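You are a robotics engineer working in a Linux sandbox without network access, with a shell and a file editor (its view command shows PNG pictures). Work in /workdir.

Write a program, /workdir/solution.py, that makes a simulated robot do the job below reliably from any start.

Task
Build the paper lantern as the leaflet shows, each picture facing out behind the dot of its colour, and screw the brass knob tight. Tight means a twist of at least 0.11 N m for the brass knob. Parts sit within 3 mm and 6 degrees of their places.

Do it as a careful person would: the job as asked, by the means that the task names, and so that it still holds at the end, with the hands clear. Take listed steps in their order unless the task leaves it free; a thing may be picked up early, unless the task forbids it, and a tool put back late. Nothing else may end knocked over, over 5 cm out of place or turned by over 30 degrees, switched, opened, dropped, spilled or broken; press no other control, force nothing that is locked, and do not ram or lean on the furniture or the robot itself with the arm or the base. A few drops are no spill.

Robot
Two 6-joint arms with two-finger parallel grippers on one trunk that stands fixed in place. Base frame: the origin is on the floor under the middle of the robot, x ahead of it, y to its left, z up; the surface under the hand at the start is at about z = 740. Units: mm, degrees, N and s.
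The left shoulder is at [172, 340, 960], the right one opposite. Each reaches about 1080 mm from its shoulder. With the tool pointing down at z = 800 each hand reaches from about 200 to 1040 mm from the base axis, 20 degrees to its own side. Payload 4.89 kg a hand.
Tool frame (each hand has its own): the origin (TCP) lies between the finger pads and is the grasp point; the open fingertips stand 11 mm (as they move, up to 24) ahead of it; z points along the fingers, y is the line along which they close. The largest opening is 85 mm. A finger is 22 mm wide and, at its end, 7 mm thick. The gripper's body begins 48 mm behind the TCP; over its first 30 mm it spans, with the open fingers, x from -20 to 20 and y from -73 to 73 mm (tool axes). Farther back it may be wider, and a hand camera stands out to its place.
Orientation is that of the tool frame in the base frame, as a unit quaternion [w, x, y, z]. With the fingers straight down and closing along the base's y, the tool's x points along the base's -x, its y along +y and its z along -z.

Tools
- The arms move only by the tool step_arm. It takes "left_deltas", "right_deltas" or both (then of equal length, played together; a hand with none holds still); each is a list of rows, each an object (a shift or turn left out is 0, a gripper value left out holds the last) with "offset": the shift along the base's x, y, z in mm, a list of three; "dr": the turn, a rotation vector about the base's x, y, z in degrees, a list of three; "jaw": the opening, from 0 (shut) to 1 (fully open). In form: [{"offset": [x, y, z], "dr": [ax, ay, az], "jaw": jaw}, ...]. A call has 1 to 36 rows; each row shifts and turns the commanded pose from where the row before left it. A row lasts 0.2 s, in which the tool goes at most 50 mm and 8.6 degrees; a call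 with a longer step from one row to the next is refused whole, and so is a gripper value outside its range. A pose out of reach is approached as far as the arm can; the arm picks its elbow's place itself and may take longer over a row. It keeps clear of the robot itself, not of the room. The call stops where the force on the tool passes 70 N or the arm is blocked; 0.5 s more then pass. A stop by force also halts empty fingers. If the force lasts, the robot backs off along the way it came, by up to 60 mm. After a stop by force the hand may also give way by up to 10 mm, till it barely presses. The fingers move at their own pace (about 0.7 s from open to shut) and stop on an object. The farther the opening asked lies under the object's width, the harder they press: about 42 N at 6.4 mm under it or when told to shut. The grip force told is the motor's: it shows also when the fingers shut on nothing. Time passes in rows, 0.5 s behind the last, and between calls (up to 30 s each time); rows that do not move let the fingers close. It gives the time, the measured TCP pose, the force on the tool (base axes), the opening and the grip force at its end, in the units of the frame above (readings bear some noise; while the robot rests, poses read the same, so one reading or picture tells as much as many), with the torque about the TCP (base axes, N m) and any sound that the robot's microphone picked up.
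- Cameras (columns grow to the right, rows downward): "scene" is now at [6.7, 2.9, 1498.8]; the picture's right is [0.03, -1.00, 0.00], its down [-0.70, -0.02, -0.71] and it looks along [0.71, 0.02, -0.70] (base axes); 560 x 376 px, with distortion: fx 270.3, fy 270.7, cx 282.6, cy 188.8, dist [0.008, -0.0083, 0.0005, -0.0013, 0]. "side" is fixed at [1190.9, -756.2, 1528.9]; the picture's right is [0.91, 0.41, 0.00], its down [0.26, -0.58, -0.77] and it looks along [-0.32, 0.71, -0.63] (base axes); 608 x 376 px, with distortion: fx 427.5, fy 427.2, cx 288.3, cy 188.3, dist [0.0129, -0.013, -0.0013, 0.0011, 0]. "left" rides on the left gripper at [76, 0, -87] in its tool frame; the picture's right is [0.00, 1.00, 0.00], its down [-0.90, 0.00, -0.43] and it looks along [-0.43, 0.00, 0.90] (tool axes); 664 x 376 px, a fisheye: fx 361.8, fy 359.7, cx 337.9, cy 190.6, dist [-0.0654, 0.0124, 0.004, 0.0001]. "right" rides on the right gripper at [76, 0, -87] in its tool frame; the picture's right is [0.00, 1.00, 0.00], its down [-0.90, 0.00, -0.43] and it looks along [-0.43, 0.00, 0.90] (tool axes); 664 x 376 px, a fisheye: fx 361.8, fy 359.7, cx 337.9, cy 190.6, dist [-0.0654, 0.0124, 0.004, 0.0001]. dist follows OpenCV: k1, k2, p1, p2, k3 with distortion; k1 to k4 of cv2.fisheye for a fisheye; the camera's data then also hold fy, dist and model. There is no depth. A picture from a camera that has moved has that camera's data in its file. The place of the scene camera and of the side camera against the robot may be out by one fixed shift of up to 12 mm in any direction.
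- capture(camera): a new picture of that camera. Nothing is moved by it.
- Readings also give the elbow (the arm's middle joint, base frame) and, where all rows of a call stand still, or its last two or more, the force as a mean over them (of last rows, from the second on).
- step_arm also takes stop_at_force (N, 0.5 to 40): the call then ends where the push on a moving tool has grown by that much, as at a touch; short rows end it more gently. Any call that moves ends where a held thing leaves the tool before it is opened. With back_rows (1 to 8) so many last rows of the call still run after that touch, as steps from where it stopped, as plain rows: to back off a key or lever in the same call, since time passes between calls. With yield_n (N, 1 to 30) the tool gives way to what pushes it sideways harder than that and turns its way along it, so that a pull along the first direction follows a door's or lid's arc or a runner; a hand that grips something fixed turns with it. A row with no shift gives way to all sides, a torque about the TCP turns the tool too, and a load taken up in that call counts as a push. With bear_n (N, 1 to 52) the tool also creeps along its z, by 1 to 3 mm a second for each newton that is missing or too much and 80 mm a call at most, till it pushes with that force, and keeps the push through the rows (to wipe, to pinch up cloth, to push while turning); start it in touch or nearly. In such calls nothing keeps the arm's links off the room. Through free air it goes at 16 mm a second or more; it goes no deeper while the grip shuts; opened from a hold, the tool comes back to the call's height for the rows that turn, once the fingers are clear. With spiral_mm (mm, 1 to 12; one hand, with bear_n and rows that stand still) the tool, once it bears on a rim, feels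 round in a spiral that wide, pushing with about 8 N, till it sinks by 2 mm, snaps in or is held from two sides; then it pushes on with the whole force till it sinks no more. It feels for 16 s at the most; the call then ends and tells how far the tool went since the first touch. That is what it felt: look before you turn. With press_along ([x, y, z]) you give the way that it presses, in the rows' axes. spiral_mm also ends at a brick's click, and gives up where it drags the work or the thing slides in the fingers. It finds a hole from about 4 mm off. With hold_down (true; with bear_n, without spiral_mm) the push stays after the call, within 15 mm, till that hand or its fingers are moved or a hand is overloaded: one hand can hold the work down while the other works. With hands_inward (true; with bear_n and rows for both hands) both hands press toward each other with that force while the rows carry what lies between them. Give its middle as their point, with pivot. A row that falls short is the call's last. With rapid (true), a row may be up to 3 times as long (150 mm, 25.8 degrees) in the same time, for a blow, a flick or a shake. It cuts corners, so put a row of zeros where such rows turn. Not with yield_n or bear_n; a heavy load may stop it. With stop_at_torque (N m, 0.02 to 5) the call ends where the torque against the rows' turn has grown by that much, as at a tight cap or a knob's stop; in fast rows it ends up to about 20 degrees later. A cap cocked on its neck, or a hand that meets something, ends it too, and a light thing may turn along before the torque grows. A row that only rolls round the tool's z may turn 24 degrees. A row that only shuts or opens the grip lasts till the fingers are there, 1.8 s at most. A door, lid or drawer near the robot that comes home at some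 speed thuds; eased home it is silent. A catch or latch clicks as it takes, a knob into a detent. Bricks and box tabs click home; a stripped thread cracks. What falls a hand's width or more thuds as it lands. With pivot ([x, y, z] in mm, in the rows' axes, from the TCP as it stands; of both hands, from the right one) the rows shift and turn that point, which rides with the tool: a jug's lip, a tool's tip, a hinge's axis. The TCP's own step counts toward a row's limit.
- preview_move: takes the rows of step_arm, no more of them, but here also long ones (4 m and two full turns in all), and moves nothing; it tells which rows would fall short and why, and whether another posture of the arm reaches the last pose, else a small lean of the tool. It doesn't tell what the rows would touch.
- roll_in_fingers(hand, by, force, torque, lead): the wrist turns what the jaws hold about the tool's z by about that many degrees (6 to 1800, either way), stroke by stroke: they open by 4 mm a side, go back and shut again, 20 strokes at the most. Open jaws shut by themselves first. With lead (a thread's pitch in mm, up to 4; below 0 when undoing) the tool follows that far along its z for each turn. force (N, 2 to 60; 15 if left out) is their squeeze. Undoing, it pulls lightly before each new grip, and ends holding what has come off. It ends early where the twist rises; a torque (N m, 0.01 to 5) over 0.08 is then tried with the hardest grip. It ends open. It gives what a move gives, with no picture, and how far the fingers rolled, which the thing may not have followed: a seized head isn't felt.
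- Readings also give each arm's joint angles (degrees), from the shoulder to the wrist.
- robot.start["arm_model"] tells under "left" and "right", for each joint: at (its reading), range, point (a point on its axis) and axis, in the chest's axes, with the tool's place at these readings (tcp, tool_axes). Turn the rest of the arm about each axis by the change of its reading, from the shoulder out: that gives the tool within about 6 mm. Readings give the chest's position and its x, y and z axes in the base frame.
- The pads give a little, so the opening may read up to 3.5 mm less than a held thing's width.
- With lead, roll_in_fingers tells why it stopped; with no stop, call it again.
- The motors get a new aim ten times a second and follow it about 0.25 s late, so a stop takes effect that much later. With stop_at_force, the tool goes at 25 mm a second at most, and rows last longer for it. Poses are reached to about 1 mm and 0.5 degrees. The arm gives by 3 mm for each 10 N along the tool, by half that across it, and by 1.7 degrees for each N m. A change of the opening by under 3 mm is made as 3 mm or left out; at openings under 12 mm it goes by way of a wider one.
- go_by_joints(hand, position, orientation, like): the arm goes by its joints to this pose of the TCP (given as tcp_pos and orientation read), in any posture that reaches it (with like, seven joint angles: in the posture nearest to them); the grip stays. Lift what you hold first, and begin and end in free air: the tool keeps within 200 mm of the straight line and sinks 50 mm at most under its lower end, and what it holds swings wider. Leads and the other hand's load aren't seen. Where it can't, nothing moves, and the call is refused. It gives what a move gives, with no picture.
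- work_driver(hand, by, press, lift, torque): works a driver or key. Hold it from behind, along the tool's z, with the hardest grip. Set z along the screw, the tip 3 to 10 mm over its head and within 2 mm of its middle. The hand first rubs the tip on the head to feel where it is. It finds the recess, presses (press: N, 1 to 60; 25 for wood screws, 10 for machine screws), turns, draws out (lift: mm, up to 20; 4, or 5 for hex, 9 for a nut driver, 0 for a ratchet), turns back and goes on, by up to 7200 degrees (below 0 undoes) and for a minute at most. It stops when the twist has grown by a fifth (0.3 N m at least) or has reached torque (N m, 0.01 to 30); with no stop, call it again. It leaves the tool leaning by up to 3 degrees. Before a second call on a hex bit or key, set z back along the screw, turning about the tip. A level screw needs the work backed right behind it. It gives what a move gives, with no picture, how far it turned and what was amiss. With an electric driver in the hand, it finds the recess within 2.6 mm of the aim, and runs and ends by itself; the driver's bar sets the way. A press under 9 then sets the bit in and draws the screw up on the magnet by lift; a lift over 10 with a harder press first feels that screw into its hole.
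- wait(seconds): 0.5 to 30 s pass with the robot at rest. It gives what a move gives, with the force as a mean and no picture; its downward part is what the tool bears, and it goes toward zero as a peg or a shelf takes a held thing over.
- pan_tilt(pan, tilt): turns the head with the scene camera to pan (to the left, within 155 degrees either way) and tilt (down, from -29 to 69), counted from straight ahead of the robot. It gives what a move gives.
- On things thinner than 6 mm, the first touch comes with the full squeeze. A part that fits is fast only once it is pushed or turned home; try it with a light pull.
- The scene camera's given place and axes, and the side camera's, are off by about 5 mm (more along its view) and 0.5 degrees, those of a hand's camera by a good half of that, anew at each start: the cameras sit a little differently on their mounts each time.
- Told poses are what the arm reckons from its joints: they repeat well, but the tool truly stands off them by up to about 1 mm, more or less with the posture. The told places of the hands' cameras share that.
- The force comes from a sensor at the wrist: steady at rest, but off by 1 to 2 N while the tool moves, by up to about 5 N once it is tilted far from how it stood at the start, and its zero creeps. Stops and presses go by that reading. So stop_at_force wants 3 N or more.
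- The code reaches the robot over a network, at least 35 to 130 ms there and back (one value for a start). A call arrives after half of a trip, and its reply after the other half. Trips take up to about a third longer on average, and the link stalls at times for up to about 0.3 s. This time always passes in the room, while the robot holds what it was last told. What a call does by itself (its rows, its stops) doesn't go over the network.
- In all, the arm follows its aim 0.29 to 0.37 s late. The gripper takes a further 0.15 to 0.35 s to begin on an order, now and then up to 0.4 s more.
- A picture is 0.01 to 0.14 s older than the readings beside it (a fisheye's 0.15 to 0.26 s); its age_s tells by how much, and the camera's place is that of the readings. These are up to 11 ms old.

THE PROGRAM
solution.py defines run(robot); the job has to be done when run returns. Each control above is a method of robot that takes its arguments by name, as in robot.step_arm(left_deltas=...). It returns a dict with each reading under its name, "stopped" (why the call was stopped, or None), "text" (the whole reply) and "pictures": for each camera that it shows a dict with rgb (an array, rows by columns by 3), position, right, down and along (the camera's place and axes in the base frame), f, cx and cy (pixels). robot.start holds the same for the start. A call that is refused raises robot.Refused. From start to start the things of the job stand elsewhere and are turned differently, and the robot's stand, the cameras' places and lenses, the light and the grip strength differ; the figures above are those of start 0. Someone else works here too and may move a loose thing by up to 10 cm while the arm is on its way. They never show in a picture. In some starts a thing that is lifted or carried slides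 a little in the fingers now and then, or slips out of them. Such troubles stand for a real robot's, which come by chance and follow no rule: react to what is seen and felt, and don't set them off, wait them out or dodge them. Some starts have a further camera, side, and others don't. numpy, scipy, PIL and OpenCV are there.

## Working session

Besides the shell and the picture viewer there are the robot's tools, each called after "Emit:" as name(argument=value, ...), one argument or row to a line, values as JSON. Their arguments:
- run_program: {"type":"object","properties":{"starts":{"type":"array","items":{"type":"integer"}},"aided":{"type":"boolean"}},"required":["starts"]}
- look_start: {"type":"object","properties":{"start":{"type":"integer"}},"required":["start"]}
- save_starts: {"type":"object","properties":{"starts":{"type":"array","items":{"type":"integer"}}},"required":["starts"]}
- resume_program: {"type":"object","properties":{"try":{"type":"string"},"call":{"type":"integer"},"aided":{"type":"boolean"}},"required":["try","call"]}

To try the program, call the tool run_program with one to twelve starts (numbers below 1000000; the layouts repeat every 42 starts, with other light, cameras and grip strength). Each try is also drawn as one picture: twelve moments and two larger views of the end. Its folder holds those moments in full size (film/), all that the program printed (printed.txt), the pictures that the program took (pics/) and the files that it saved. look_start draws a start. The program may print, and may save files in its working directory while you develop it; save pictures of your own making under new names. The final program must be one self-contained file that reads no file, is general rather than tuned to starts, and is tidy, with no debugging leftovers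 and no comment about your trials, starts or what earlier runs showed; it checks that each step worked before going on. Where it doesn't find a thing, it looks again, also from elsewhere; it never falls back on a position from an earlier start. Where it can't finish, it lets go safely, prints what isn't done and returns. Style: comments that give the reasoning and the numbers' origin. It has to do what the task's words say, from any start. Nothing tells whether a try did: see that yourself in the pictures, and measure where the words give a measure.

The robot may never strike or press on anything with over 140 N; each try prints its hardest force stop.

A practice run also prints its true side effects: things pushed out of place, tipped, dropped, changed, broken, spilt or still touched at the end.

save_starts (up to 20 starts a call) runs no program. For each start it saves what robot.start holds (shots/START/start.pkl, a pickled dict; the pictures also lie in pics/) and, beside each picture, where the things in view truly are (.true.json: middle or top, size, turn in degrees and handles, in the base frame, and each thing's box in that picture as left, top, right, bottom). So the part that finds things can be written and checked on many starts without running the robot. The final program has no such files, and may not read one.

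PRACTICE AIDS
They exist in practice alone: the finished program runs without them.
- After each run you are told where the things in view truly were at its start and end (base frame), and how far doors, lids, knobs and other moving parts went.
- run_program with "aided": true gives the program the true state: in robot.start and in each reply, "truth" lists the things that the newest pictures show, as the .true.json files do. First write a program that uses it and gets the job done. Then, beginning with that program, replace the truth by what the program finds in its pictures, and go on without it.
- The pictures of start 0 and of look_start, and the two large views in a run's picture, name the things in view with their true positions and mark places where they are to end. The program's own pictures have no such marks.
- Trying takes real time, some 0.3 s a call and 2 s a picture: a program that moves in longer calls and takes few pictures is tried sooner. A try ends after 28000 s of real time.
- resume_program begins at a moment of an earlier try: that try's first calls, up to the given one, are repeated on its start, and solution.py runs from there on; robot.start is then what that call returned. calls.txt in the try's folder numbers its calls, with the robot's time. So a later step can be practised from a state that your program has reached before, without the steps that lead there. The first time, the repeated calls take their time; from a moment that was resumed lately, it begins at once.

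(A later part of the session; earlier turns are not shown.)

```bash
cd /workdir; cat dev/src/30_vision.py dev/src/40_shapes.py
```

```text
# ----------------------------------------------------------------------------
# Vision: shapes are fitted to the edges in the pictures of the hand cameras
# ----------------------------------------------------------------------------

CORNERS = np.array(list(itertools.product((-1, 1), repeat=3)), float)
DIRECTIONS = 8
# Measured colours as log(red / green), log(blue / green) and log(green) against the table's: mean and spread.
MATERIALS = {
    "table": ((0.0, 0.01, -0.05), (0.03, 0.035, 0.3)),
    "slate": ((0.13, 0.22, -0.8), (0.04, 0.05, 0.4)),
    "dark wood": ((0.49, -0.08, -0.7), (0.07, 0.11, 0.45)),
    "holder": ((0.39, -0.14, 0.0), (0.04, 0.06, 0.25)),
    "pale wood": ((0.27, -0.08, 0.35), (0.04, 0.05, 0.25)),
    "white": ((0.18, 0.08, 0.45), (0.04, 0.05, 0.2)),
    "glass": ((0.09, 0.12, 0.22), (0.04, 0.05, 0.2)),
    "brass": ((0.35, -0.85, -0.15), (0.09, 0.28, 0.45)),
    "other": ((0.2, 0.0, -0.3), (0.3, 0.4, 0.8)),
}


def finger_blocks(gap):
    """Boxes (pose in the tool frame, half sizes) round the pads and the links behind them."""
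    tip, half = fingertip(gap), gap / 2
    return [(shift(0, s * (half + out), tip - back), np.array(size)) for s in (1, -1)
            for out, back, size in ((4, 20, (12, 5, 21)), (12, 43, (15, 12, 20)), (20, 58, (20, 19, 13)))]


class View:
    """A fisheye picture with the told poses of camera and tool, and the opening at that time."""

    def __init__(self, picture, hand):
        self.rgb = np.asarray(picture["rgb"], np.float32)
        self.size = np.array(self.rgb.shape[1::-1])
        self.focal = np.array([picture["f"], picture["fy"]])
        self.centre = np.array([picture["cx"], picture["cy"]])
        self.dist = np.array(picture["dist"], float)
        self.told = shift(*picture["position"])
        u, _, vt = np.linalg.svd(np.array([picture["right"], picture["down"], picture["along"]]).T)
        self.told[:3, :3] = u @ vt
        self.hand, self.tool, self.gap, self.correction = hand, hand.told, hand.gap, hand.correction
        self.smooth = cv2.GaussianBlur(self.rgb, (0, 0), 0.7)

    @property
    def pose(self):
        return self.correction @ self.hand.arm_error @ self.told @ self.hand.camera_error

    @property
    def blocks(self):
        tool = self.correction @ self.hand.arm_error @ self.tool
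        return [(tool @ T, half) for T, half in finger_blocks(self.gap)]

    def project(self, points):
        """Pixels of points in the camera's frame."""
        radius = np.hypot(points[..., 0], points[..., 1]) + 1e-9
        angle = np.arctan2(radius, points[..., 2])
        bent = angle * np.polyval([*self.dist[::-1], 1.0], angle ** 2)
        return points[..., :2] * (bent / radius)[..., None] * self.focal + self.centre

    def pixels(self, points):
        return self.project(apply(inv(self.pose), points))

    def rays(self, pixels):
        flat = (np.asarray(pixels, float) - self.centre) / self.focal
        bent = np.linalg.norm(flat, axis=-1, keepdims=True) + 1e-9
        angle = bent
        for _ in range(6):
            angle = bent / np.polyval([*self.dist[::-1], 1.0], angle ** 2)
        return np.concatenate([flat / bent * np.sin(angle), np.cos(angle)], -1) @ self.pose[:3, :3].T

    def on_level(self, pixels, z):
        rays, eye = self.rays(pixels), self.pose[:3, 3]
        return eye + rays * (z - eye[2]) / np.minimum(rays[..., 2:], -0.05)

    def inside(self, pixels, margin=4):
        return np.all((pixels >= margin) & (pixels <= self.size - 1 - margin), -1)

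    def shows(self, points, blocks=()):
        """Which points lie in the picture with no finger or block in front of them."""
        points = np.atleast_2d(points)
        result = self.inside(self.pixels(points))
        result[result] = ~hidden(points[result], self.pose[:3, 3], [*self.blocks, *blocks])
        return result

    def tints(self):
        """Colours against the green table's, which takes out the light and the camera's colour cast."""
        greenness = self.smooth[..., 1] - self.smooth[..., ::2].max(2)
        table = np.median(self.smooth[greenness >= min(5.0, np.percentile(greenness, 95))], 0)
        red, green, blue = np.log((self.smooth + 6) / (table + 6)).transpose(2, 0, 1)
        return np.stack([red - green, blue - green, green], -1)

    def materials(self):
        """How likely each pixel is to show each material."""
        odds = np.array([np.exp(-0.5 * (((self.tints - np.float32(mean)) / np.float32(spread)) ** 2).sum(2))
                         / np.prod(spread, dtype=np.float32) for mean, spread in MATERIALS.values()])
        return dict(zip(MATERIALS, (odds / (odds.sum(0) + 1e-9)).astype(np.float16)))

    def shares(self, points, materials):
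        """How likely each point is to show one of the materials."""
        u, v = np.clip(self.pixels(points) + 0.5, 0, self.size - 1).astype(int).T
        return sum(self.materials[name][v, u].astype(float) for name in materials)

    def edge_maps(self):
        """For each direction, how clearly (0 to 1) an edge with that normal passes near each pixel."""
        level = cv2.blur(self.rgb.mean(2), (5, 5))[..., None] + 30.0
        gx, gy = (cv2.Sobel(self.smooth, cv2.CV_32F, *order) / (8 * level) for order in ((1, 0), (0, 1)))
        a, b = (gx * gx - gy * gy).sum(2), 2 * (gx * gy).sum(2)
        strength = np.hypot(a, b) + 1e-9
        clear = strength / (strength + 0.05 ** 2)
        maps = []
        for angle in np.arange(DIRECTIONS) * 2 * np.pi / DIRECTIONS:
            match = np.maximum(a * np.cos(angle) + b * np.sin(angle), 0) / strength
            maps.append(cv2.GaussianBlur(clear * match ** 2, (0, 0), 1.0))
        return np.array(maps, np.float16)

    def find_edges(self, pixels, normals, reach):
        """For each pixel, the offset along its normal to the best edge near it, and how clear that is."""
        steps = np.arange(-reach - 1.0, reach + 1.01, 0.5)
        along = normals[:, ::-1] * [1, -1]
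        line = pixels[:, None] + steps[:, None] * normals[:, None]
        profile = np.mean([sample(self.smooth, line + k * along[:, None]) for k in (-1.2, 0, 1.2)], 0)
        slope = np.linalg.norm(profile[:, 2:] - profile[:, :-2], axis=-1)
        left, middle, right = slope[:, :-2], slope[:, 1:-1], slope[:, 2:]
        contrast = middle / (profile[:, 2:-2].mean(-1) + 30.0)
        clear = contrast ** 2 / (contrast ** 2 + 0.04 ** 2) * ((middle >= left) & (middle > right))
        offsets = steps[2:-2] + 0.25 * (right - left) / np.maximum(2 * middle - left - right, 1e-6)
        best = np.argmax(clear * np.exp(-0.5 * (steps[2:-2] / reach) ** 2), 1)[:, None]
        clear = np.take_along_axis(clear, best, 1)[:, 0]
        return np.where(clear > 0, np.take_along_axis(offsets, best, 1)[:, 0], 0.0), clear


def sample(image, pixels):
    pixels = np.asarray(pixels, np.float32)
    return cv2.remap(image, pixels[..., 0], pixels[..., 1], cv2.INTER_CUBIC, borderMode=cv2.BORDER_REPLICATE)


def hidden(points, eye, blocks):
    """Which points have one of the boxes between them and the eye."""
    result, rays = np.zeros(len(points), bool), unit(points - eye)
    for T, half in blocks:
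        # Only rays that pass through the ball round a box can meet it.
        middle = T[:3, 3] - eye
        near = np.flatnonzero((rays @ middle) ** 2 > middle @ middle - half @ half)
        if len(near):
            start = (points[near] - T[:3, 3]) @ T[:3, :3]
            way = (eye - points[near]) @ T[:3, :3] + 1e-9
            a, b = (-half - start) / way, (half - start) / way
            result[near] |= np.maximum(np.minimum(a, b).max(1), 0) < np.minimum(np.maximum(a, b).min(1), 1)
    return result


class Shape:
    """Short pieces of edge, each with the normals of the faces that meet in it, and boxes that hide them."""

    def __init__(self, spacing=3.0):
        self.spacing = spacing
        self.pieces = np.zeros((0, 4, 3))  # middle, span, two normals
        self.sharp = np.zeros(0, bool)
        self.blocks = []

    def line(self, a, b, first, second, sharp=True):
        a, b = np.array(a, float), np.array(b, float)
        count = max(1, round(np.linalg.norm(b - a) / self.spacing))
        pieces = [(a + (k + 0.5) / count * (b - a), (b - a) / count, first, second) for k in range(count)]
        self.pieces = np.concatenate([self.pieces, np.array(pieces, float)])
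        self.sharp = np.append(self.sharp, [sharp] * count)
        return self

    def mark(self, corners, normal=UP):
        """A closed outline on a flat face."""
        for a, b in zip(corners, np.roll(corners, 1, 0)):
            self.line(a, b, normal, normal)
        return self

    def box(self, half_x, half_y, low, high, x=0.0, y=0.0):
        middle, half = np.array([x, y, (low + high) / 2]), np.array([half_x, half_y, (high - low) / 2])
        for along, first, second in (np.roll(np.eye(3), k, 0) for k in range(3)):
            for s, t in itertools.product((1, -1), repeat=2):
                edge = middle + (s * first + t * second) * half
                self.line(edge - along * half, edge + along * half, s * first, t * second)
        return self.block(half_x, half_y, low, high, x, y)

    def block(self, half_x, half_y, low, high, x=0.0, y=0.0):
        # A little smaller than the thing, so that it does not hide the edges on its own surface.
        self.blocks.append((shift(x, y, (low + high) / 2), np.array([half_x, half_y, (high - low) / 2]) - 0.15))
        return self

    def lathe(self, profile, sectors=40):
        """A turned body; the profile (radius, height) runs from the bottom round the outside to the top."""
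        profile = np.array(profile, float)
        normals = unit(np.diff(profile, axis=0)[:, ::-1] * [1, -1])
        step = 2 * np.pi / sectors

        def swung(pair, angle):
            return pair[0] * np.cos(angle), pair[0] * np.sin(angle), pair[1]

        for angle in np.arange(sectors) * step:
            for a, b, normal in zip(profile, profile[1:], normals):
                if abs(normal[0]) > 0.1:
                    self.line(swung(a, angle), swung(b, angle), swung(normal, angle - step / 2),
                              swung(normal, angle + step / 2), sharp=False)
            for a, below, above in zip(profile[1:], normals, normals[1:]):
                self.line(swung(a, angle - step / 2), swung(a, angle + step / 2), swung(below, angle),
                          swung(above, angle), sharp=below @ above < 0.5)
        return self

    def add(self, other, T):
        pieces = other.pieces @ T[:3, :3].T
        pieces[:, 0] += T[:3, 3]
        self.pieces = np.concatenate([self.pieces, pieces])
        self.sharp = np.append(self.sharp, other.sharp)
        self.blocks += [(T @ B, half) for B, half in other.blocks]
        return self

    def outline(self, view, into_camera, blocks=()):
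        """The pieces that a view shows: points in the shape's frame, pixels, normals and lengths in the picture."""
        eye = inv(into_camera)[:3, 3]
        front = np.einsum("nkj,nj->nk", self.pieces[:, 2:], eye - self.pieces[:, 0]) > 0
        pieces = self.pieces[(front[:, 0] != front[:, 1]) | (front[:, 0] & self.sharp)]
        from_world = inv(view.pose @ into_camera)
        blocks = self.blocks + [(from_world @ T, half) for T, half in [*view.blocks, *blocks]]
        pixels = view.project(apply(into_camera, pieces[:, 0]))
        keep = view.inside(pixels) & ~hidden(pieces[:, 0], eye, blocks)
        pieces, pixels = pieces[keep], pixels[keep]
        span = view.project(apply(into_camera, pieces[:, 0] + pieces[:, 1])) - pixels
        return pieces[:, 0], pixels, unit(span[:, ::-1] * [1, -1]), np.linalg.norm(span, axis=1)


def rectangle(half_x, half_y, z, x=0.0, y=0.0):
    return [(x + s * half_x, y + t * half_y, z) for s, t in ((1, 1), (-1, 1), (-1, -1), (1, -1))]


def circle(radius, z, x=0.0, y=0.0, count=16):
    # The corners lie a little outside, so that the middles of the sides lie on the circle.
    radius /= np.cos(np.pi / count)
    return [(x + radius * np.cos(a), y + radius * np.sin(a), z) for a in np.arange(count) * 2 * np.pi / count]


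def sweep(shape, views, poses, reach, blocks=(), axes=((1, 0, 0), (0, 1, 0))):
    """Shift each pose by up to reach along the axes; gives the one that lies best on edges, and its score."""
    nearest = min(np.linalg.norm(view.pose[:3, 3] - poses[0][:3, 3]) / view.focal[0] for view in views)
    steps = np.linspace(-reach, reach, 2 * int(reach / (2 * nearest)) + 3)  # about two pixels apart
    grid = np.array(list(itertools.product(steps, repeat=len(axes))), np.float32)
    best = poses[0], 0.0
    for T in poses:
        total, weight = np.zeros(len(grid)), 30.0
        for view in views:
            points, pixels, normals, lengths = shape.outline(view, inv(view.pose) @ T, blocks)
            chosen = np.random.default_rng(0).permutation(len(points))[:120]
            if len(chosen) < 8:
                continue
            points, pixels, normals, lengths = apply(T, points[chosen]), pixels[chosen], normals[chosen], lengths[chosen]
            slopes = np.array([view.pixels(points + axis) - pixels for axis in axes], np.float32)
            u, v = (np.clip(pixels[:, k].astype(np.float32) + 0.5 + grid @ slopes[..., k], 0, view.size[k] - 1)
                    .astype(np.int32) for k in (0, 1))
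            direction = np.round(np.arctan2(normals[:, 1], normals[:, 0]) * DIRECTIONS / np.pi).astype(int)
            total += view.edge_maps[direction % DIRECTIONS, v, u].astype(np.float32) @ lengths
            weight += lengths.sum()
        total *= 1 - 0.15 * (grid ** 2).sum(1) / reach ** 2  # of two fits that are as good, the nearer wins
        if total.max() / weight > best[1]:
            best = shift(*grid[total.argmax()] @ np.array(axes)) @ T, total.max() / weight
    return best


def adjust(shape, views, place, spreads, blocks=(), reaches=(3.0, 2.0, 1.5, 1.5)):
    """Find the values for which place(values, view), the shape's pose in the camera's frame, lies on edges.

    spreads says how far each value may be expected to lie from zero. Also gives
    their support: the share of the visible outline that has an edge on it."""
    spreads = np.array(spreads, float)
    values, free = np.zeros(len(spreads)), np.flatnonzero(spreads)
    for reach in reaches:
        rows = [np.zeros((0, len(free) + 4))]
        for view in views:
            points, pixels, normals, lengths = shape.outline(view, place(values, view), blocks)
            if len(points):
                slopes = [((view.project(apply(place(values + 0.05 * np.eye(len(values))[k], view), points))
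                            - pixels) * normals).sum(1) / 0.05 for k in free]
                # An edge is good to 0.45 pixels, and closer than 200 mm the shapes' own errors show.
                # Such errors run along whole edges: a long outline tells no more than 20 single points.
                slack = max(1.0, 200 / np.median(np.linalg.norm(apply(place(values, view), points), axis=1)))
                offsets, clear = view.find_edges(pixels, normals, reach * slack)
                worth = 20 * lengths / (lengths.sum() + 200) / 0.45 ** 2
                rows.append(np.column_stack([*np.divide([*slopes, offsets], slack), clear, lengths, worth]))
        rows = np.concatenate(rows)
        slopes, (offsets, clear, lengths, worth) = rows[:, :-4], rows[:, -4:].T
        change = np.zeros(len(free))
        for scale in np.linspace(0.5 * reach, 0.5, 5):
            weights = clear * worth / (1 + ((offsets - slopes @ change) / scale) ** 2)
            change = np.linalg.solve(slopes.T * weights @ slopes + np.diag(spreads[free] ** -2),
                                     slopes.T * weights @ offsets - values[free] / spreads[free] ** 2)
        values[free] += change
    on_edge = clear * (np.abs(offsets - slopes @ change) < 1.0)
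    return values, on_edge @ lengths / (lengths.sum() + 10.0)


def small_move(values):
    return shift(*values[:3]) @ turn(*values[3:6])


def refine(shape, views, T, spreads, blocks=(), about=None, **options):
    """Fit a pose, shifting and turning it in its own frame or in the frame `about`; gives pose and support."""
    about = T if about is None else about
    rest = inv(about) @ T
    values, support = adjust(shape, views, lambda values, view: inv(view.pose) @ about @ small_move(values) @ rest,
                             spreads, blocks, **options)
    return about @ small_move(values) @ rest, support


# ----------------------------------------------------------------------------
# The kit. Sizes are measured in close pictures; each origin is the middle of the thing's underside.
# ----------------------------------------------------------------------------

PITCH = 48.0  # from the lantern's axis to the middle of a side
BASE_TOP = 17.5
SOCKET_DEPTH = 10.5
DOT = (58.6, 0.0, BASE_TOP + 0.5)
QUARTERS = [turn(z=a) for a in (0, 90, 180, 270)]
SOCKETS = [T @ shift(-PITCH, -PITCH, 7) for T in QUARTERS]  # in the base's frame; grooves face the next posts
POST_SLOTS = [shift(0, y, 7) for y in (-75, -25, 25, 75)]  # in the holder's frame
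PANEL_SLOTS = [shift(x, 0, 6) for x in (-54, 54)]
BOARD = shift(0, -21.5, 135) @ turn(x=-30)  # the middle of the leaflet's face on its stand
# A knob on its side rests on collar and bulb, its tip 13 degrees down along x.
KNOB_LYING = shift(z=11.2) @ turn(y=103) @ turn(z=180) @ shift(z=-16.5)


class Kind:
    """What is known of a kind of thing.

    solids (pose, half sizes, round or not) cover it. patches (height over the
    table, materials, distance to the outline) tell how it looks from above when
    it rests there in the pose `rest`; that look repeats after `period` degrees."""

    def __init__(self, name, shape, solids, patches=(), period=90, rest=np.eye(4)):
        self.name, self.shape, self.solids = name, shape, solids
        self.patches, self.period, self.rest = patches, period, rest
        self.radius = max(np.abs(apply(T, CORNERS * half)[:, :2]).max() for T, half, _ in solids)


def cuboid(half_x, half_y, low, high, x=0.0, y=0.0, is_round=False):
    return shift(x, y, (low + high) / 2), np.array([half_x, half_y, (high - low) / 2]), is_round


def cylinder(radius, low, high):
    return cuboid(radius, radius, low, high, is_round=True)


def oblong(half_x, half_y):
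    return lambda x, y: np.maximum(abs(x) - half_x, abs(y) - half_y)


def repeated(shape, turns=QUARTERS):
    return functools.reduce(lambda whole, T: whole.add(shape, T), turns, Shape())


def base_kind():
    shape = repeated(Shape().mark(rectangle(6, 6, BASE_TOP, PITCH, PITCH)).mark(circle(5.55, DOT[2], DOT[0])))
    shape.box(66, 66, 2, BASE_TOP).lathe([(0, BASE_TOP), (23.3, BASE_TOP), (23.3, 25.5), (19.7, 25.5), (19.7, 25)])
    return Kind("base", shape, [cuboid(66, 66, 0, BASE_TOP), cylinder(23.3, 0, 25.5)],
                [(BASE_TOP, ["slate"], oblong(66, 66))])


def leaflet_kind():
    shape = Shape(8.0).add(Shape(8.0).box(210, 1.5, -150, 150, y=1.5), BOARD)
    solids = [(BOARD @ shift(y=1.5), np.array([210, 2, 150]), False), cuboid(168, 97, 0, 6), cuboid(125, 55, 0, 110, y=42),
              cuboid(125, 30, 0, 230, y=52)]
    # Only the board's lower edge lies in the same place on the table from wherever it is seen.
    edge = (5, ["white"], lambda x, y: np.where(y < -66, np.maximum(abs(x) - 210, -96 - y), np.inf))
    return Kind("leaflet", shape, solids, [edge], 360)


def post_kind(grooves=QUARTERS[:2]):
    """Its grooves face along its x and y; tenons stand out at both ends."""
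    groove = Shape().mark([(9, 2.7, 11), (9, 2.7, 121), (9, -2.7, 121), (9, -2.7, 11)], (1, 0, 0))
    return Kind("post", repeated(groove, grooves).box(8.9, 8.9, 11, 121),
                [cuboid(9, 9, 0, 121), cuboid(4.5, 4.5, 121, 130)], period=360)


def panel_kind():
    """Its picture faces along its -y."""
    window = Shape().mark([(36.3, 2.1, 12), (36.3, 2.1, 96), (-36.3, 2.1, 96), (-36.3, 2.1, 12)], (0, 1, 0))
    shape = repeated(window, QUARTERS[::2]).box(42.5, 2.1, 0, 107.6)
    return Kind("panel", shape, [cuboid(42.5, 2.1, 0, 108)], period=360)


def frame_kind():
    side = Shape().mark(rectangle(5, 5, 10.5, PITCH, PITCH)).block(11, 60, 0, 10.5, 49)
    for x, s in ((60, 1), (38, -1)):
        side.line((x, -x, 10.5), (x, x, 10.5), UP, (s, 0, 0)).line((x, -x, 0), (x, x, 0), -UP, (s, 0, 0))
    return Kind("frame", repeated(side), [(T @ shift(49, 0, 5.5), np.array([11, 60, 5.5]), False) for T in QUARTERS],
                [(10.5, ["dark wood"], lambda x, y: abs(np.maximum(abs(x), abs(y)) - 49) - 11)])


def lid_kind():
    slots = Shape()
    for x in (22, 28, 34):
        slots.mark(rectangle(1.15, 14, 12, x))
    shape = repeated(slots).box(42, 42, 7.3, 12).box(13, 13, 12, 25).lathe([(2.9, 25), (2.9, 34), (0, 34)], 12)
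    return Kind("lid", shape, [cuboid(42, 42, 0, 12), cuboid(13, 13, 12, 25), cylinder(3, 25, 35)],
                [(12, ["pale wood"], oblong(42, 42))])


def knob_kind(rest, period):
    shape = repeated(Shape().block(8.7, 8.7, 0, 12).block(5.5, 5.5, 18, 26), [np.eye(4), turn(z=45)])
    shape.add(Shape(2.0).lathe([(0, 0), (12.4, 0), (12.4, 12), (4.5, 12), (4.8, 14), (8.6, 18), (10.2, 21),
                                (9.3, 24), (7.7, 27), (4, 30), (0, 33)], 28), np.eye(4))
    return Kind("knob", shape, [cylinder(12.4, 0, 12), cylinder(10, 12, 33)],
                [(12, ["brass"], lambda x, y: np.hypot(x, y) - 13)], period, rest)


BASE, LEAFLET, POST, PANEL, FRAME, LID = (make() for make in (base_kind, leaflet_kind, post_kind, panel_kind,
                                                              frame_kind, lid_kind))
PLAIN_POST = post_kind(grooves=())  # stands for a post until its grooves have been seen
KNOB, LYING_KNOB = knob_kind(np.eye(4), 0), knob_kind(KNOB_LYING, 360)
CANDLE = Kind("candle", Shape().lathe([(0, 0), (19.1, 0), (19.1, 31), (18.8, 31.7), (18.1, 32), (0, 32)])
              .block(13, 13, 0, 32),
              [cylinder(19, 0, 32), cylinder(4, 32, 50)], [(32, ["white"], lambda x, y: np.hypot(x, y) - 19)], 0)
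CHIMNEY = Kind("chimney", Shape().lathe([(24.2, 0), (27.5, 0), (27.5, 66), (24.2, 66), (24.2, 65)]),
               [cylinder(27.5, 0, 66)], [(66, ["glass", "white"], lambda x, y: abs(np.hypot(x, y) - 25.8) - 2.5)], 0)
POST_HOLDER = Kind("post holder", Shape().box(22.3, 101, 0, 15.2), [cuboid(22.3, 101, 0, 15.2)],
                   [(15, ["holder", "pale wood", "dark wood"], oblong(22, 101)),
                    (110, ["dark wood"], lambda x, y: np.maximum(abs(x), abs(abs(abs(y) - 50) - 25)) - 9)], 180)
PANEL_HOLDER = Kind("panel holder", Shape().box(109, 24.2, 0, 25.5), [cuboid(109, 24.2, 0, 25.5)],
                    [(25.5, ["holder", "pale wood"], oblong(109, 24))], 180)
# For each holder: the parts that it takes, its slots and their depth.
HOLDERS = {POST_HOLDER: (POST, POST_SLOTS, 8.2), PANEL_HOLDER: (PANEL, PANEL_SLOTS, 19.5)}


def filled(holder, parts):
    """The kind of a holder with these parts (kind, pose in the holder's frame) standing in it."""
    shape = Shape().add(holder.shape, np.eye(4))
    for kind, T in parts:
        shape.add(kind.shape, T)
    return Kind(holder.name, shape, holder.solids, holder.patches, holder.period)


# ----------------------------------------------------------------------------
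# Finding things on the table
# ----------------------------------------------------------------------------

CELL = 3.0
TABLE_AREA = (200, 1350, -700, 700)  # what the hands can reach, and the leaflet behind it


def likely_places(kind, views, blocks, area, count):
    """The places where the pictures, laid out on the table, best match the kind's patches of colour."""
    x, y = np.meshgrid(np.arange(*area[:2], CELL), np.arange(*area[2:], CELL), indexing="ij")
    plans = []
    for z, materials, _ in kind.patches:
        points = np.stack([x.ravel(), y.ravel(), np.full(x.size, TABLE + z)], -1)
        total, number = np.zeros(x.size), np.full(x.size, 0.15)
        for view in views:
            seen = view.shows(points, blocks)
            total[seen] += view.shares(points[seen], materials)
            number[seen] += 1
        plans.append((total / number).reshape(x.shape).astype(np.float32))
    cells = int(1.42 * kind.radius / CELL) + 6
    across = CELL * (np.mgrid[-cells:cells + 1, -cells:cells + 1].transpose(1, 2, 0) @ np.eye(2, 3))
    yaws = np.arange(0, kind.period, 4.0) if kind.radius > 35 else [0.0]
    scores = np.zeros((len(yaws), *x.shape), np.float32)
    for k, yaw in enumerate(yaws):
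        for plan, (_, _, distance) in zip(plans, kind.patches):
            gap = distance(*apply(turn(z=-yaw), across).transpose(2, 0, 1)[:2])
            inside, around = gap < 0, (gap > 4) & (gap < 14)
            scores[k] += cv2.filter2D(plan, -1, inside / inside.sum() - around / around.sum()) / len(plans)
    best, places = scores.max(0), []
    for _ in range(count):
        i, j = np.unravel_index(best.argmax(), best.shape)
        places.append((standing(x[i, j], y[i, j], TABLE, yaws[scores[:, i, j].argmax()]), best[i, j]))
        best[np.hypot(x - x[i, j], y - y[i, j]) < max(0.5 * kind.radius, 20)] = -1
    return places


def settle(kind, views, T, reach, turns, blocks):
    """From a rough place on the table (before the kind's rest pose) to the fitted pose and its support."""
    views = [view for view in views if view.inside(view.pixels(T[:3, 3]), -150)]
    if not views:
        return T @ kind.rest, 0.0
    pose, _ = sweep(kind.shape, views, [T @ turn(z=a) @ kind.rest for a in turns], reach, blocks)
    return refine(kind.shape, views, pose, [3, 3, 0, 0, 0, 3 * (kind.period > 0)], blocks, pose @ inv(kind.rest))


def find(kind, views, blocks=(), area=TABLE_AREA):
    """The pose at which colours and edges speak most for a thing of this kind, and how much (0 to 1)."""
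    turns = [0] if not kind.period else range(0, 360, 15) if kind.radius < 35 else (-3, -1.5, 0, 1.5, 3)
    places = likely_places(kind, views, blocks, area, 5)
    best = places[0][0], 0.0
    for T, colour in places:
        if colour > max(best[1], 0.08):
            pose, support = settle(kind, views, T, 6 + 0.12 * kind.radius, turns, blocks)
            best = max(best, (pose, colour * support), key=lambda option: option[1])
    return best
```

```bash
cd /workdir; cat dev/src/50_bench.py dev/src/60_grips.py
```

```text
# ----------------------------------------------------------------------------
# The hands, and what is known to stand on the table
# ----------------------------------------------------------------------------

OPEN = 85.0
LOW_THINGS = TABLE + 55  # free travel stays above this, so a small part that was moved unseen is not hit


class Lost(Trouble):
    """A part is not in the fingers, or not where it was last seen."""


class Hand:
    """An arm with its gripper and camera, and their latest readings."""

    def __init__(self, robot, name):
        self.robot, self.name, self.arm = robot, name, Arm(name)
        # The told poses are off: the camera's on its mount, the arm's as a whole, and with its posture.
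        self.camera_error, self.arm_error, self.correction = np.eye(4), np.eye(4), np.eye(4)
        self.parking = shift(330, 430 * self.arm.side, 1130) @ fingers_down()  # high up beside the trunk
        self.load, self.grip = None, None  # the thing in the fingers, and the tool's pose in its frame
        self.read(robot.start)

    def read(self, reply):
        w, x, y, z = reply[f"{self.name}_orientation"]
        self.told = shift(*reply[f"{self.name}_tcp_pos"])
        self.told[:3, :3] = Rotation.from_quat([x, y, z, w]).as_matrix()
        self.joints = np.delete(reply[f"{self.name}_joint angles"], 2)
        self.gap = reply[f"{self.name}_finger_gap"]
        self.torque = np.array(reply[f"{self.name}_wrist_torque"])

    @property
    def pose(self):
        return self.correction @ self.arm_error @ self.told

    def play(self, rows, **options):
        """Run rows in calls of the greatest length; gives why they were stopped, or None."""
        for first in range(0, len(rows), 36):
            reply = self.robot.step_arm(**{f"{self.name}_deltas": rows[first:first + 36]}, **options)
            self.read(reply)
            if self.load:
                self.load.pose = self.pose @ inv(self.grip)
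                if not self.holds(self.load):
                    thing, self.load = self.load, None
                    raise Lost(f"the {thing.name} has left the fingers")
            if reply["stopped"]:
                return reply["stopped"]
        return None

    def holds(self, thing):
        """Whether the opening is the thing's width; the pads give by up to 3.5 mm."""
        return -min(3.8, thing.kind.width / 2) < self.gap - thing.kind.width < 2.5

    def rows(self, poses, step=45.0, angle=8.0):
        """Rows that lead through the poses; they start from the measured pose, which takes out its error."""
        rows = []
        for A, B in zip([self.pose, *poses], poses):
            count = int(max(np.divide(apart(A, B), (step, angle)))) + 1
            rows += [{"offset": list((B[:3, 3] - A[:3, 3]) / count), "dr": list(rotvec(B @ inv(A)) / count)}
                     for _ in range(count)]
        return rows

    def move(self, *poses, step=45.0, opening=None):
        """Go through free air, and come to rest for a picture."""
        rows = self.rows(poses, step) + [{}, {}]
        if opening is not None:
            rows[0]["jaw"] = opening / OPEN
        stopped = self.play(rows)
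        if stopped or apart(self.pose, poses[-1])[0] > 12:
            raise Trouble(f"the {self.name} arm did not get through: {stopped}")

    def feel(self, T, step, force):
        """Go straight to a pose unless something is touched; gives whether it was."""
        return bool(self.play(self.rows([T], step, 2.0) + [{}], stop_at_force=force))

    def rise(self, by):
        self.move(shift(z=by) @ self.pose, step=12)

    def jaw(self, opening):
        self.play([{"jaw": opening / OPEN}])

    def look(self):
        return View(self.robot.capture(camera=self.name)["pictures"][self.name], self)

    def balls(self, opening=0.0):
        balls = [hand_balls(max(self.gap, opening))]
        for T, half, _ in self.load.kind.solids if self.load else ():
            filling = box_balls(half)
            balls.append(np.c_[apply(inv(self.grip) @ T, filling[:, :3]), filling[:, 3]])
        return np.concatenate(balls)


# Where a thing can be put: its pose there, how deep it sinks into the fit, and the things that form the fit.
Place = collections.namedtuple("Place", "pose entry supports")


class Thing:
    def __init__(self, kind, pose, place=None):
        self.kind, self.pose, self.name = kind, pose, kind.name
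        self.place = place or Place(pose, 0.0, ())

    @property
    def solids(self):
        return [(self.pose @ T, half, is_round) for T, half, is_round in self.kind.solids]

    @property
    def blocks(self):
        return [(self.pose @ T, half) for T, half in self.kind.shape.blocks]

    @property
    def heights(self):
        """Its lowest and its highest point."""
        z = [apply(T, CORNERS * half)[:, 2] for T, half, _ in self.solids]
        return np.min(z), np.max(z)


def slab(top):
    return cuboid(750, 900, 0, top, x=950)


def aimed(point, distance, heading, lean, sideways=0.0):
    """The tool pose from which the camera sees a point at that distance, in the middle or so far aside."""
    T = fingers_down(heading, lean)
    return shift(*point - apply(T @ CAMERA_MOUNT @ turn(y=sideways), (0, 0, distance))) @ T


class Bench:
    """The two hands and the things round them. One hand works while the other is parked."""

    def __init__(self, robot):
        self.hands = [Hand(robot, "left"), Hand(robot, "right")]
        self.things = []
        self.walls = []
        self.unknown = []  # solids that stand for what has not been looked at yet
        self.views = []  # the pictures of the table as it was found

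    def all(self, *kinds):
        return [thing for thing in self.things if thing.kind in kinds]

    def blocks(self, *without):
        return [block for thing in self.things if thing not in without for block in thing.blocks]

    def room(self, hand, *without, floor=TABLE - 1.5):
        other = self.hands[hand is self.hands[0]]
        solids = [solid for thing in self.things if thing not in without for solid in thing.solids]
        return Room([slab(floor), *self.walls, *self.unknown, *solids],
                    other.arm.balls(other.arm.joints(other.parking), hand_balls(OPEN))[0])

    def way(self, hand, T, opening=0.0):
        """Tool poses along a free way to T, or None."""
        goal = hand.arm.joints(T, slack=2.0)
        room = self.room(hand, hand.load, floor=LOW_THINGS)
        corners = None if goal is None else find_path(hand.arm, hand.joints, goal, hand.balls(opening), room)
        if corners is None:
            return None
        poses = []
        for a, b in zip([hand.joints, *corners], corners):
            distance, angle = apart(*hand.arm.forward([a, b])[0])
            count = int(max(np.abs(b - a).max() / 7, distance / 38, angle / 7)) + 2
            poses += list(hand.arm.forward(np.linspace(a, b, count))[0][1:])
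        return poses[:-1] + [T]

    def park(self, hand):
        if apart(hand.pose, hand.parking)[0] > 20:
            way = self.way(hand, hand.parking)
            if way is None:
                raise Trouble(f"the {hand.name} arm finds no free way back")
            hand.move(*way)

    def travel(self, hand, T, opening=None):
        """Take a hand to a pose round all that is known; gives whether there was a way."""
        self.park(self.hands[hand is self.hands[0]])
        hand.correction = np.eye(4)
        way = self.way(hand, T, opening or 0.0)
        if way:
            hand.move(*way, opening=opening)
        return bool(way)

    def viewpoints(self, hand, poses):
        """Those of the poses that the open hand reaches with room to spare."""
        reached = [(T, q) for T in poses for q in [hand.arm.joints(T)] if q is not None]
        if not reached:
            return []
        balls = hand.arm.balls([q for _, q in reached], hand_balls(OPEN))
        gaps = self.room(hand, floor=LOW_THINGS).clearance(balls)
        return [T for (T, _), gap in zip(reached, gaps) if gap > 25]

    def look_at(self, points, normals, distance, *without, tried=()):
        """A picture from where the most of these surface points show most squarely, and not as in those tried."""
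        blocks, options = self.blocks(*without), []
        poses = [aimed(points.mean(0), *aim) for aim in itertools.product(
            (distance, 1.3 * distance), range(0, 360, 20), (-40, -25, -10, 5, 20, 35), (-20, 0, 20))]
        for hand in self.hands:
            for T in self.viewpoints(hand, poses):
                camera = T @ CAMERA_MOUNT
                if all(np.linalg.norm(view.pose[:3, 3] - camera[:3, 3]) > 70 for view in tried):
                    x, y, z = apply(inv(camera), points).T
                    # The picture spans about 50 degrees to each side and 29 up and down.
                    seen = (abs(x) < z) & (abs(y) < 0.48 * z) & ~hidden(
                        points, camera[:3, 3], blocks + [(T @ B, half) for B, half in finger_blocks(OPEN)])
                    facing = np.clip((unit(camera[:3, 3] - points) * normals).sum(1), 0, 0.7)
                    effort = 1 + apart(hand.pose, T)[0] / 4000 + apart(hand.pose, T)[1] / 1000
                    options.append((np.sum(seen * facing / np.sqrt(abs(z))) / effort, hand, T))
        for _, hand, T in sorted(options, key=lambda option: -option[0])[:20]:
            if self.travel(hand, T, OPEN):
                return hand.look()
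        raise Trouble("no camera can be brought to look at " + str(np.round(points.mean(0))))
# ----------------------------------------------------------------------------
# Choosing a hand and a grip
# ----------------------------------------------------------------------------

Grip = collections.namedtuple("Grip", "pose cost blind")
Plan = collections.namedtuple("Plan", "cost hand grip goal place")
NO_PLAN = Plan(np.inf, None, None, None, None)
ROUND, SQUARE = range(0, 360, 20), range(0, 360, 90)


def pinch(width, low, lean):
    """The tool's pose in a thing's frame, with the pads over its axis and their lowest corner at the height low."""
    back = 9.0  # the pads bear this far behind the tips
    height = low + back * np.cos(np.radians(lean)) + 11 * abs(np.sin(np.radians(lean)))
    return shift(z=height) @ fingers_down(0, lean) @ shift(z=back - fingertip(width))


def handle(kind, width, squeeze, spare, low, headings, most_lean, offsets=(0,), spots=(np.eye(4),)):
    """The jaws shut to squeeze under the thing's width and open to spare over it.

    A lean or an offset along the heading buys reach at some cost. Leaning back hides the
    thing's lower end from the camera, which costs more where it has to be fitted in."""
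    kind.width, kind.shut, kind.opening = width, max(width - squeeze, 0), width + spare
    kind.grips = [Grip(spot @ turn(z=heading) @ shift(offset) @ pinch(width, low, lean),
                       (lean / 20) ** 2 + 3 * abs(offset) / kind.radius, (min(lean, 0) / 10) ** 2)
                  for spot in spots for heading in headings for offset in offsets
                  for lean in range(-most_lean, most_lean + 1, 5)]


# The fingers stay above the candle's ring; they take posts and panels by their upper ends,
# the frame by one bar, the lid by its boss and the knob by its collar.
handle(CANDLE, 38, 6, 24, 14, ROUND, 50, (0, -6))
handle(CHIMNEY, 55, 5, 24, 38, ROUND, 50, (0, -6))
handle(POST, 18, 8, 13, 93, SQUARE, 45)
handle(PANEL, 4.2, 5, 16, 86, (0, 180), 60, (0, -12, 12))
handle(FRAME, 22, 8, 20, 1.5, (0, 180), 45, (0, -22, 22), [T @ shift(0, 49) for T in QUARTERS])
handle(LID, 26, 8, 20, 13.5, SQUARE, 50)
handle(KNOB, 24.8, 8, 18, 2, ROUND, 35)
handle(LYING_KNOB, 24.8, 8, 18, 2, (), 0)
# On its side the knob is taken from over its tip, with the fingertips 6 mm past its axis. The
# least angle to that axis, 68 degrees, leaves the fingers' corners 1 mm over the table.
LYING_KNOB.grips = [Grip(shift(-6, 0, 7) @ fingers_down(0, -angle) @ shift(z=-fingertip(24.8)), abs(angle - 103) / 30,
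                         (angle - 68) / 6) for angle in range(68, 135, 5)]


def strain(hand, room, poses, opening):
    """What it costs to stand at these poses with that opening: near the joints' ends, or near other things."""
    joints = [hand.arm.joints(T) for T in poses]
    if any(q is None for q in joints):
        return np.inf
    balls = hand.arm.balls(joints, hand_balls(opening))
    gap = np.min(room.gaps(balls) / np.clip(balls[..., 3] / 12, 1, 4))  # links want more room than fingers
    spare = np.minimum(joints - JOINT_LOW, JOINT_HIGH - joints).min()
    return np.inf if gap < 1 else 6 / gap + 3 * max(1 - spare / 20, 0) ** 2 + abs(joints[0][5]) / 300


def headroom(thing, grip, entry=0.0):
    """How far the tool rises to take its open fingers, or the thing, clear of the place where the thing rests."""
    tips = apply(thing.pose @ grip, [(x, 0, fingertip(thing.kind.opening)) for x in (-11, 11)])[:, 2].min()
    low, high = thing.heights
    return max(high + 14 - tips, LOW_THINGS + 8 - min(low, tips), entry + 8)


class Planner:
    """Plans for one thing among the others as they stand; each tool pose is judged only once."""

    def __init__(self, bench, thing):
        self.kind, self.known = thing.kind, {}
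        self.rooms = {hand: bench.room(hand, thing) for hand in bench.hands}
        self.grips = sorted(thing.kind.grips, key=lambda grip: grip.cost)

    def cost_at(self, hand, pose, grip, entry):
        tool = pose @ grip
        key = hand, entry, *np.round(tool[:3], 2).ravel()
            self.known[key] = np.inf
            if hand.arm.joints(tool) is not None:
                rise = headroom(Thing(self.kind, pose), grip, entry)
                line = [shift(z=z) @ tool for z in (0, rise, rise / 2, 12)]
                self.known[key] = strain(hand, self.rooms[hand], line, self.kind.opening)

    def plan(self, start, place, most=np.inf):
        """The least costly hand, grip and goal for a straight lift from one place and a straight descent into another."""
        best, goals = NO_PLAN, variants(self.kind, place)
        for (grip, cost, blind), hand in itertools.product(self.grips, self.rooms):
            cost += blind * (place.entry > 0)
            if cost < most:
                cost += self.cost_at(hand, start.pose, grip, start.entry)
            for goal in goals:
                if cost < most and cost + self.cost_at(hand, goal, grip, place.entry) < most:
                    best = Plan(cost + self.cost_at(hand, goal, grip, place.entry), hand, grip, goal, place)
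                    most = best.cost
        return best


def variants(kind, place):
    """The poses in a place in which a thing of this kind looks the same."""
    pose = place.pose
    upright = kind is LYING_KNOB and tilt_of(pose) < 45
    return [shift(*pose[:3, 3]) @ turn(z=a) @ shift(*-pose[:3, 3]) @ pose
            for a in range(0, 360, 20 if upright else kind.period or 20)]


def slots_of(holder):
    _, slots, depth = HOLDERS[holder.kind]
    return [Place(holder.pose @ T, depth, (holder,)) for T in slots]


def sockets_of(base):
    return [Place(base.pose @ T, SOCKET_DEPTH, (base,)) for T in SOCKETS]


def stopovers(bench, thing):
    """Places to put a thing down so as to take it anew: free slots and sockets, or free spots of table."""
    if thing.kind in (POST, PANEL):
        places = [place for holder in bench.all(*HOLDERS) if HOLDERS[holder.kind][0] is thing.kind
                  for place in slots_of(holder)] + sockets_of(*bench.all(BASE)) * (thing.kind is POST)
        return [place._replace(pose=place.pose @ T) for place in places
                for T in (QUARTERS if thing.kind is POST else QUARTERS[::2])
                if all(apart(place.pose, other.pose)[0] > 20 for other in bench.all(thing.kind) if other is not thing)]
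    spots = np.array([(x, y, TABLE + 10) for x in range(450, 851, 25) for y in range(-450, 451, 25)], float)
    balls = np.c_[spots, np.zeros(len(spots))][:, None]
    gaps = bench.room(bench.hands[0], thing, floor=0).clearance(balls) - 1.42 * thing.kind.radius
    # Roomy spots at an easy distance from the robot come first, and among those the nearer ones.
    merit = (np.minimum(gaps, 110) - 0.3 * abs(spots[:, 0] - 650)
             - 0.05 * np.linalg.norm(spots - thing.pose[:3, 3], axis=1))
    places = []
    while len(places) < 6 and merit[gaps > 30].max(initial=-np.inf) > -np.inf:
        spot = spots[np.where(gaps > 30, merit, -np.inf).argmax()]
        places.append(spot)
        merit[np.linalg.norm(spots - spot, axis=1) < 120] = -np.inf
    return [Place(standing(x, y, TABLE, yaw) @ thing.kind.rest, 0.0, ()) for x, y, _ in places
            for yaw in range(0, thing.kind.period or 1, 45)]


def choose(bench, thing, seat, later=()):
    """The plan for a thing's next move: to its seat, or to a stopover where that makes it much easier.

    later holds the things that will stand in the lantern by the time this one goes in."""
    now, start = Planner(bench, thing), thing.place._replace(pose=thing.pose)
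    bench.things += later
    then, places = Planner(bench, thing), stopovers(bench, thing)
    del bench.things[len(bench.things) - len(later):]
    best = then.plan(start, seat)
    most = best.cost - 6  # a second pick is worth as much as a lean of 50 degrees
    for place in places:
        second = then.plan(place, seat, most)
        if second.hand:
            first = now.plan(start, place, most - second.cost)
            if first.hand:
                best, most = first, first.cost + second.cost - 0.5
    return best
```

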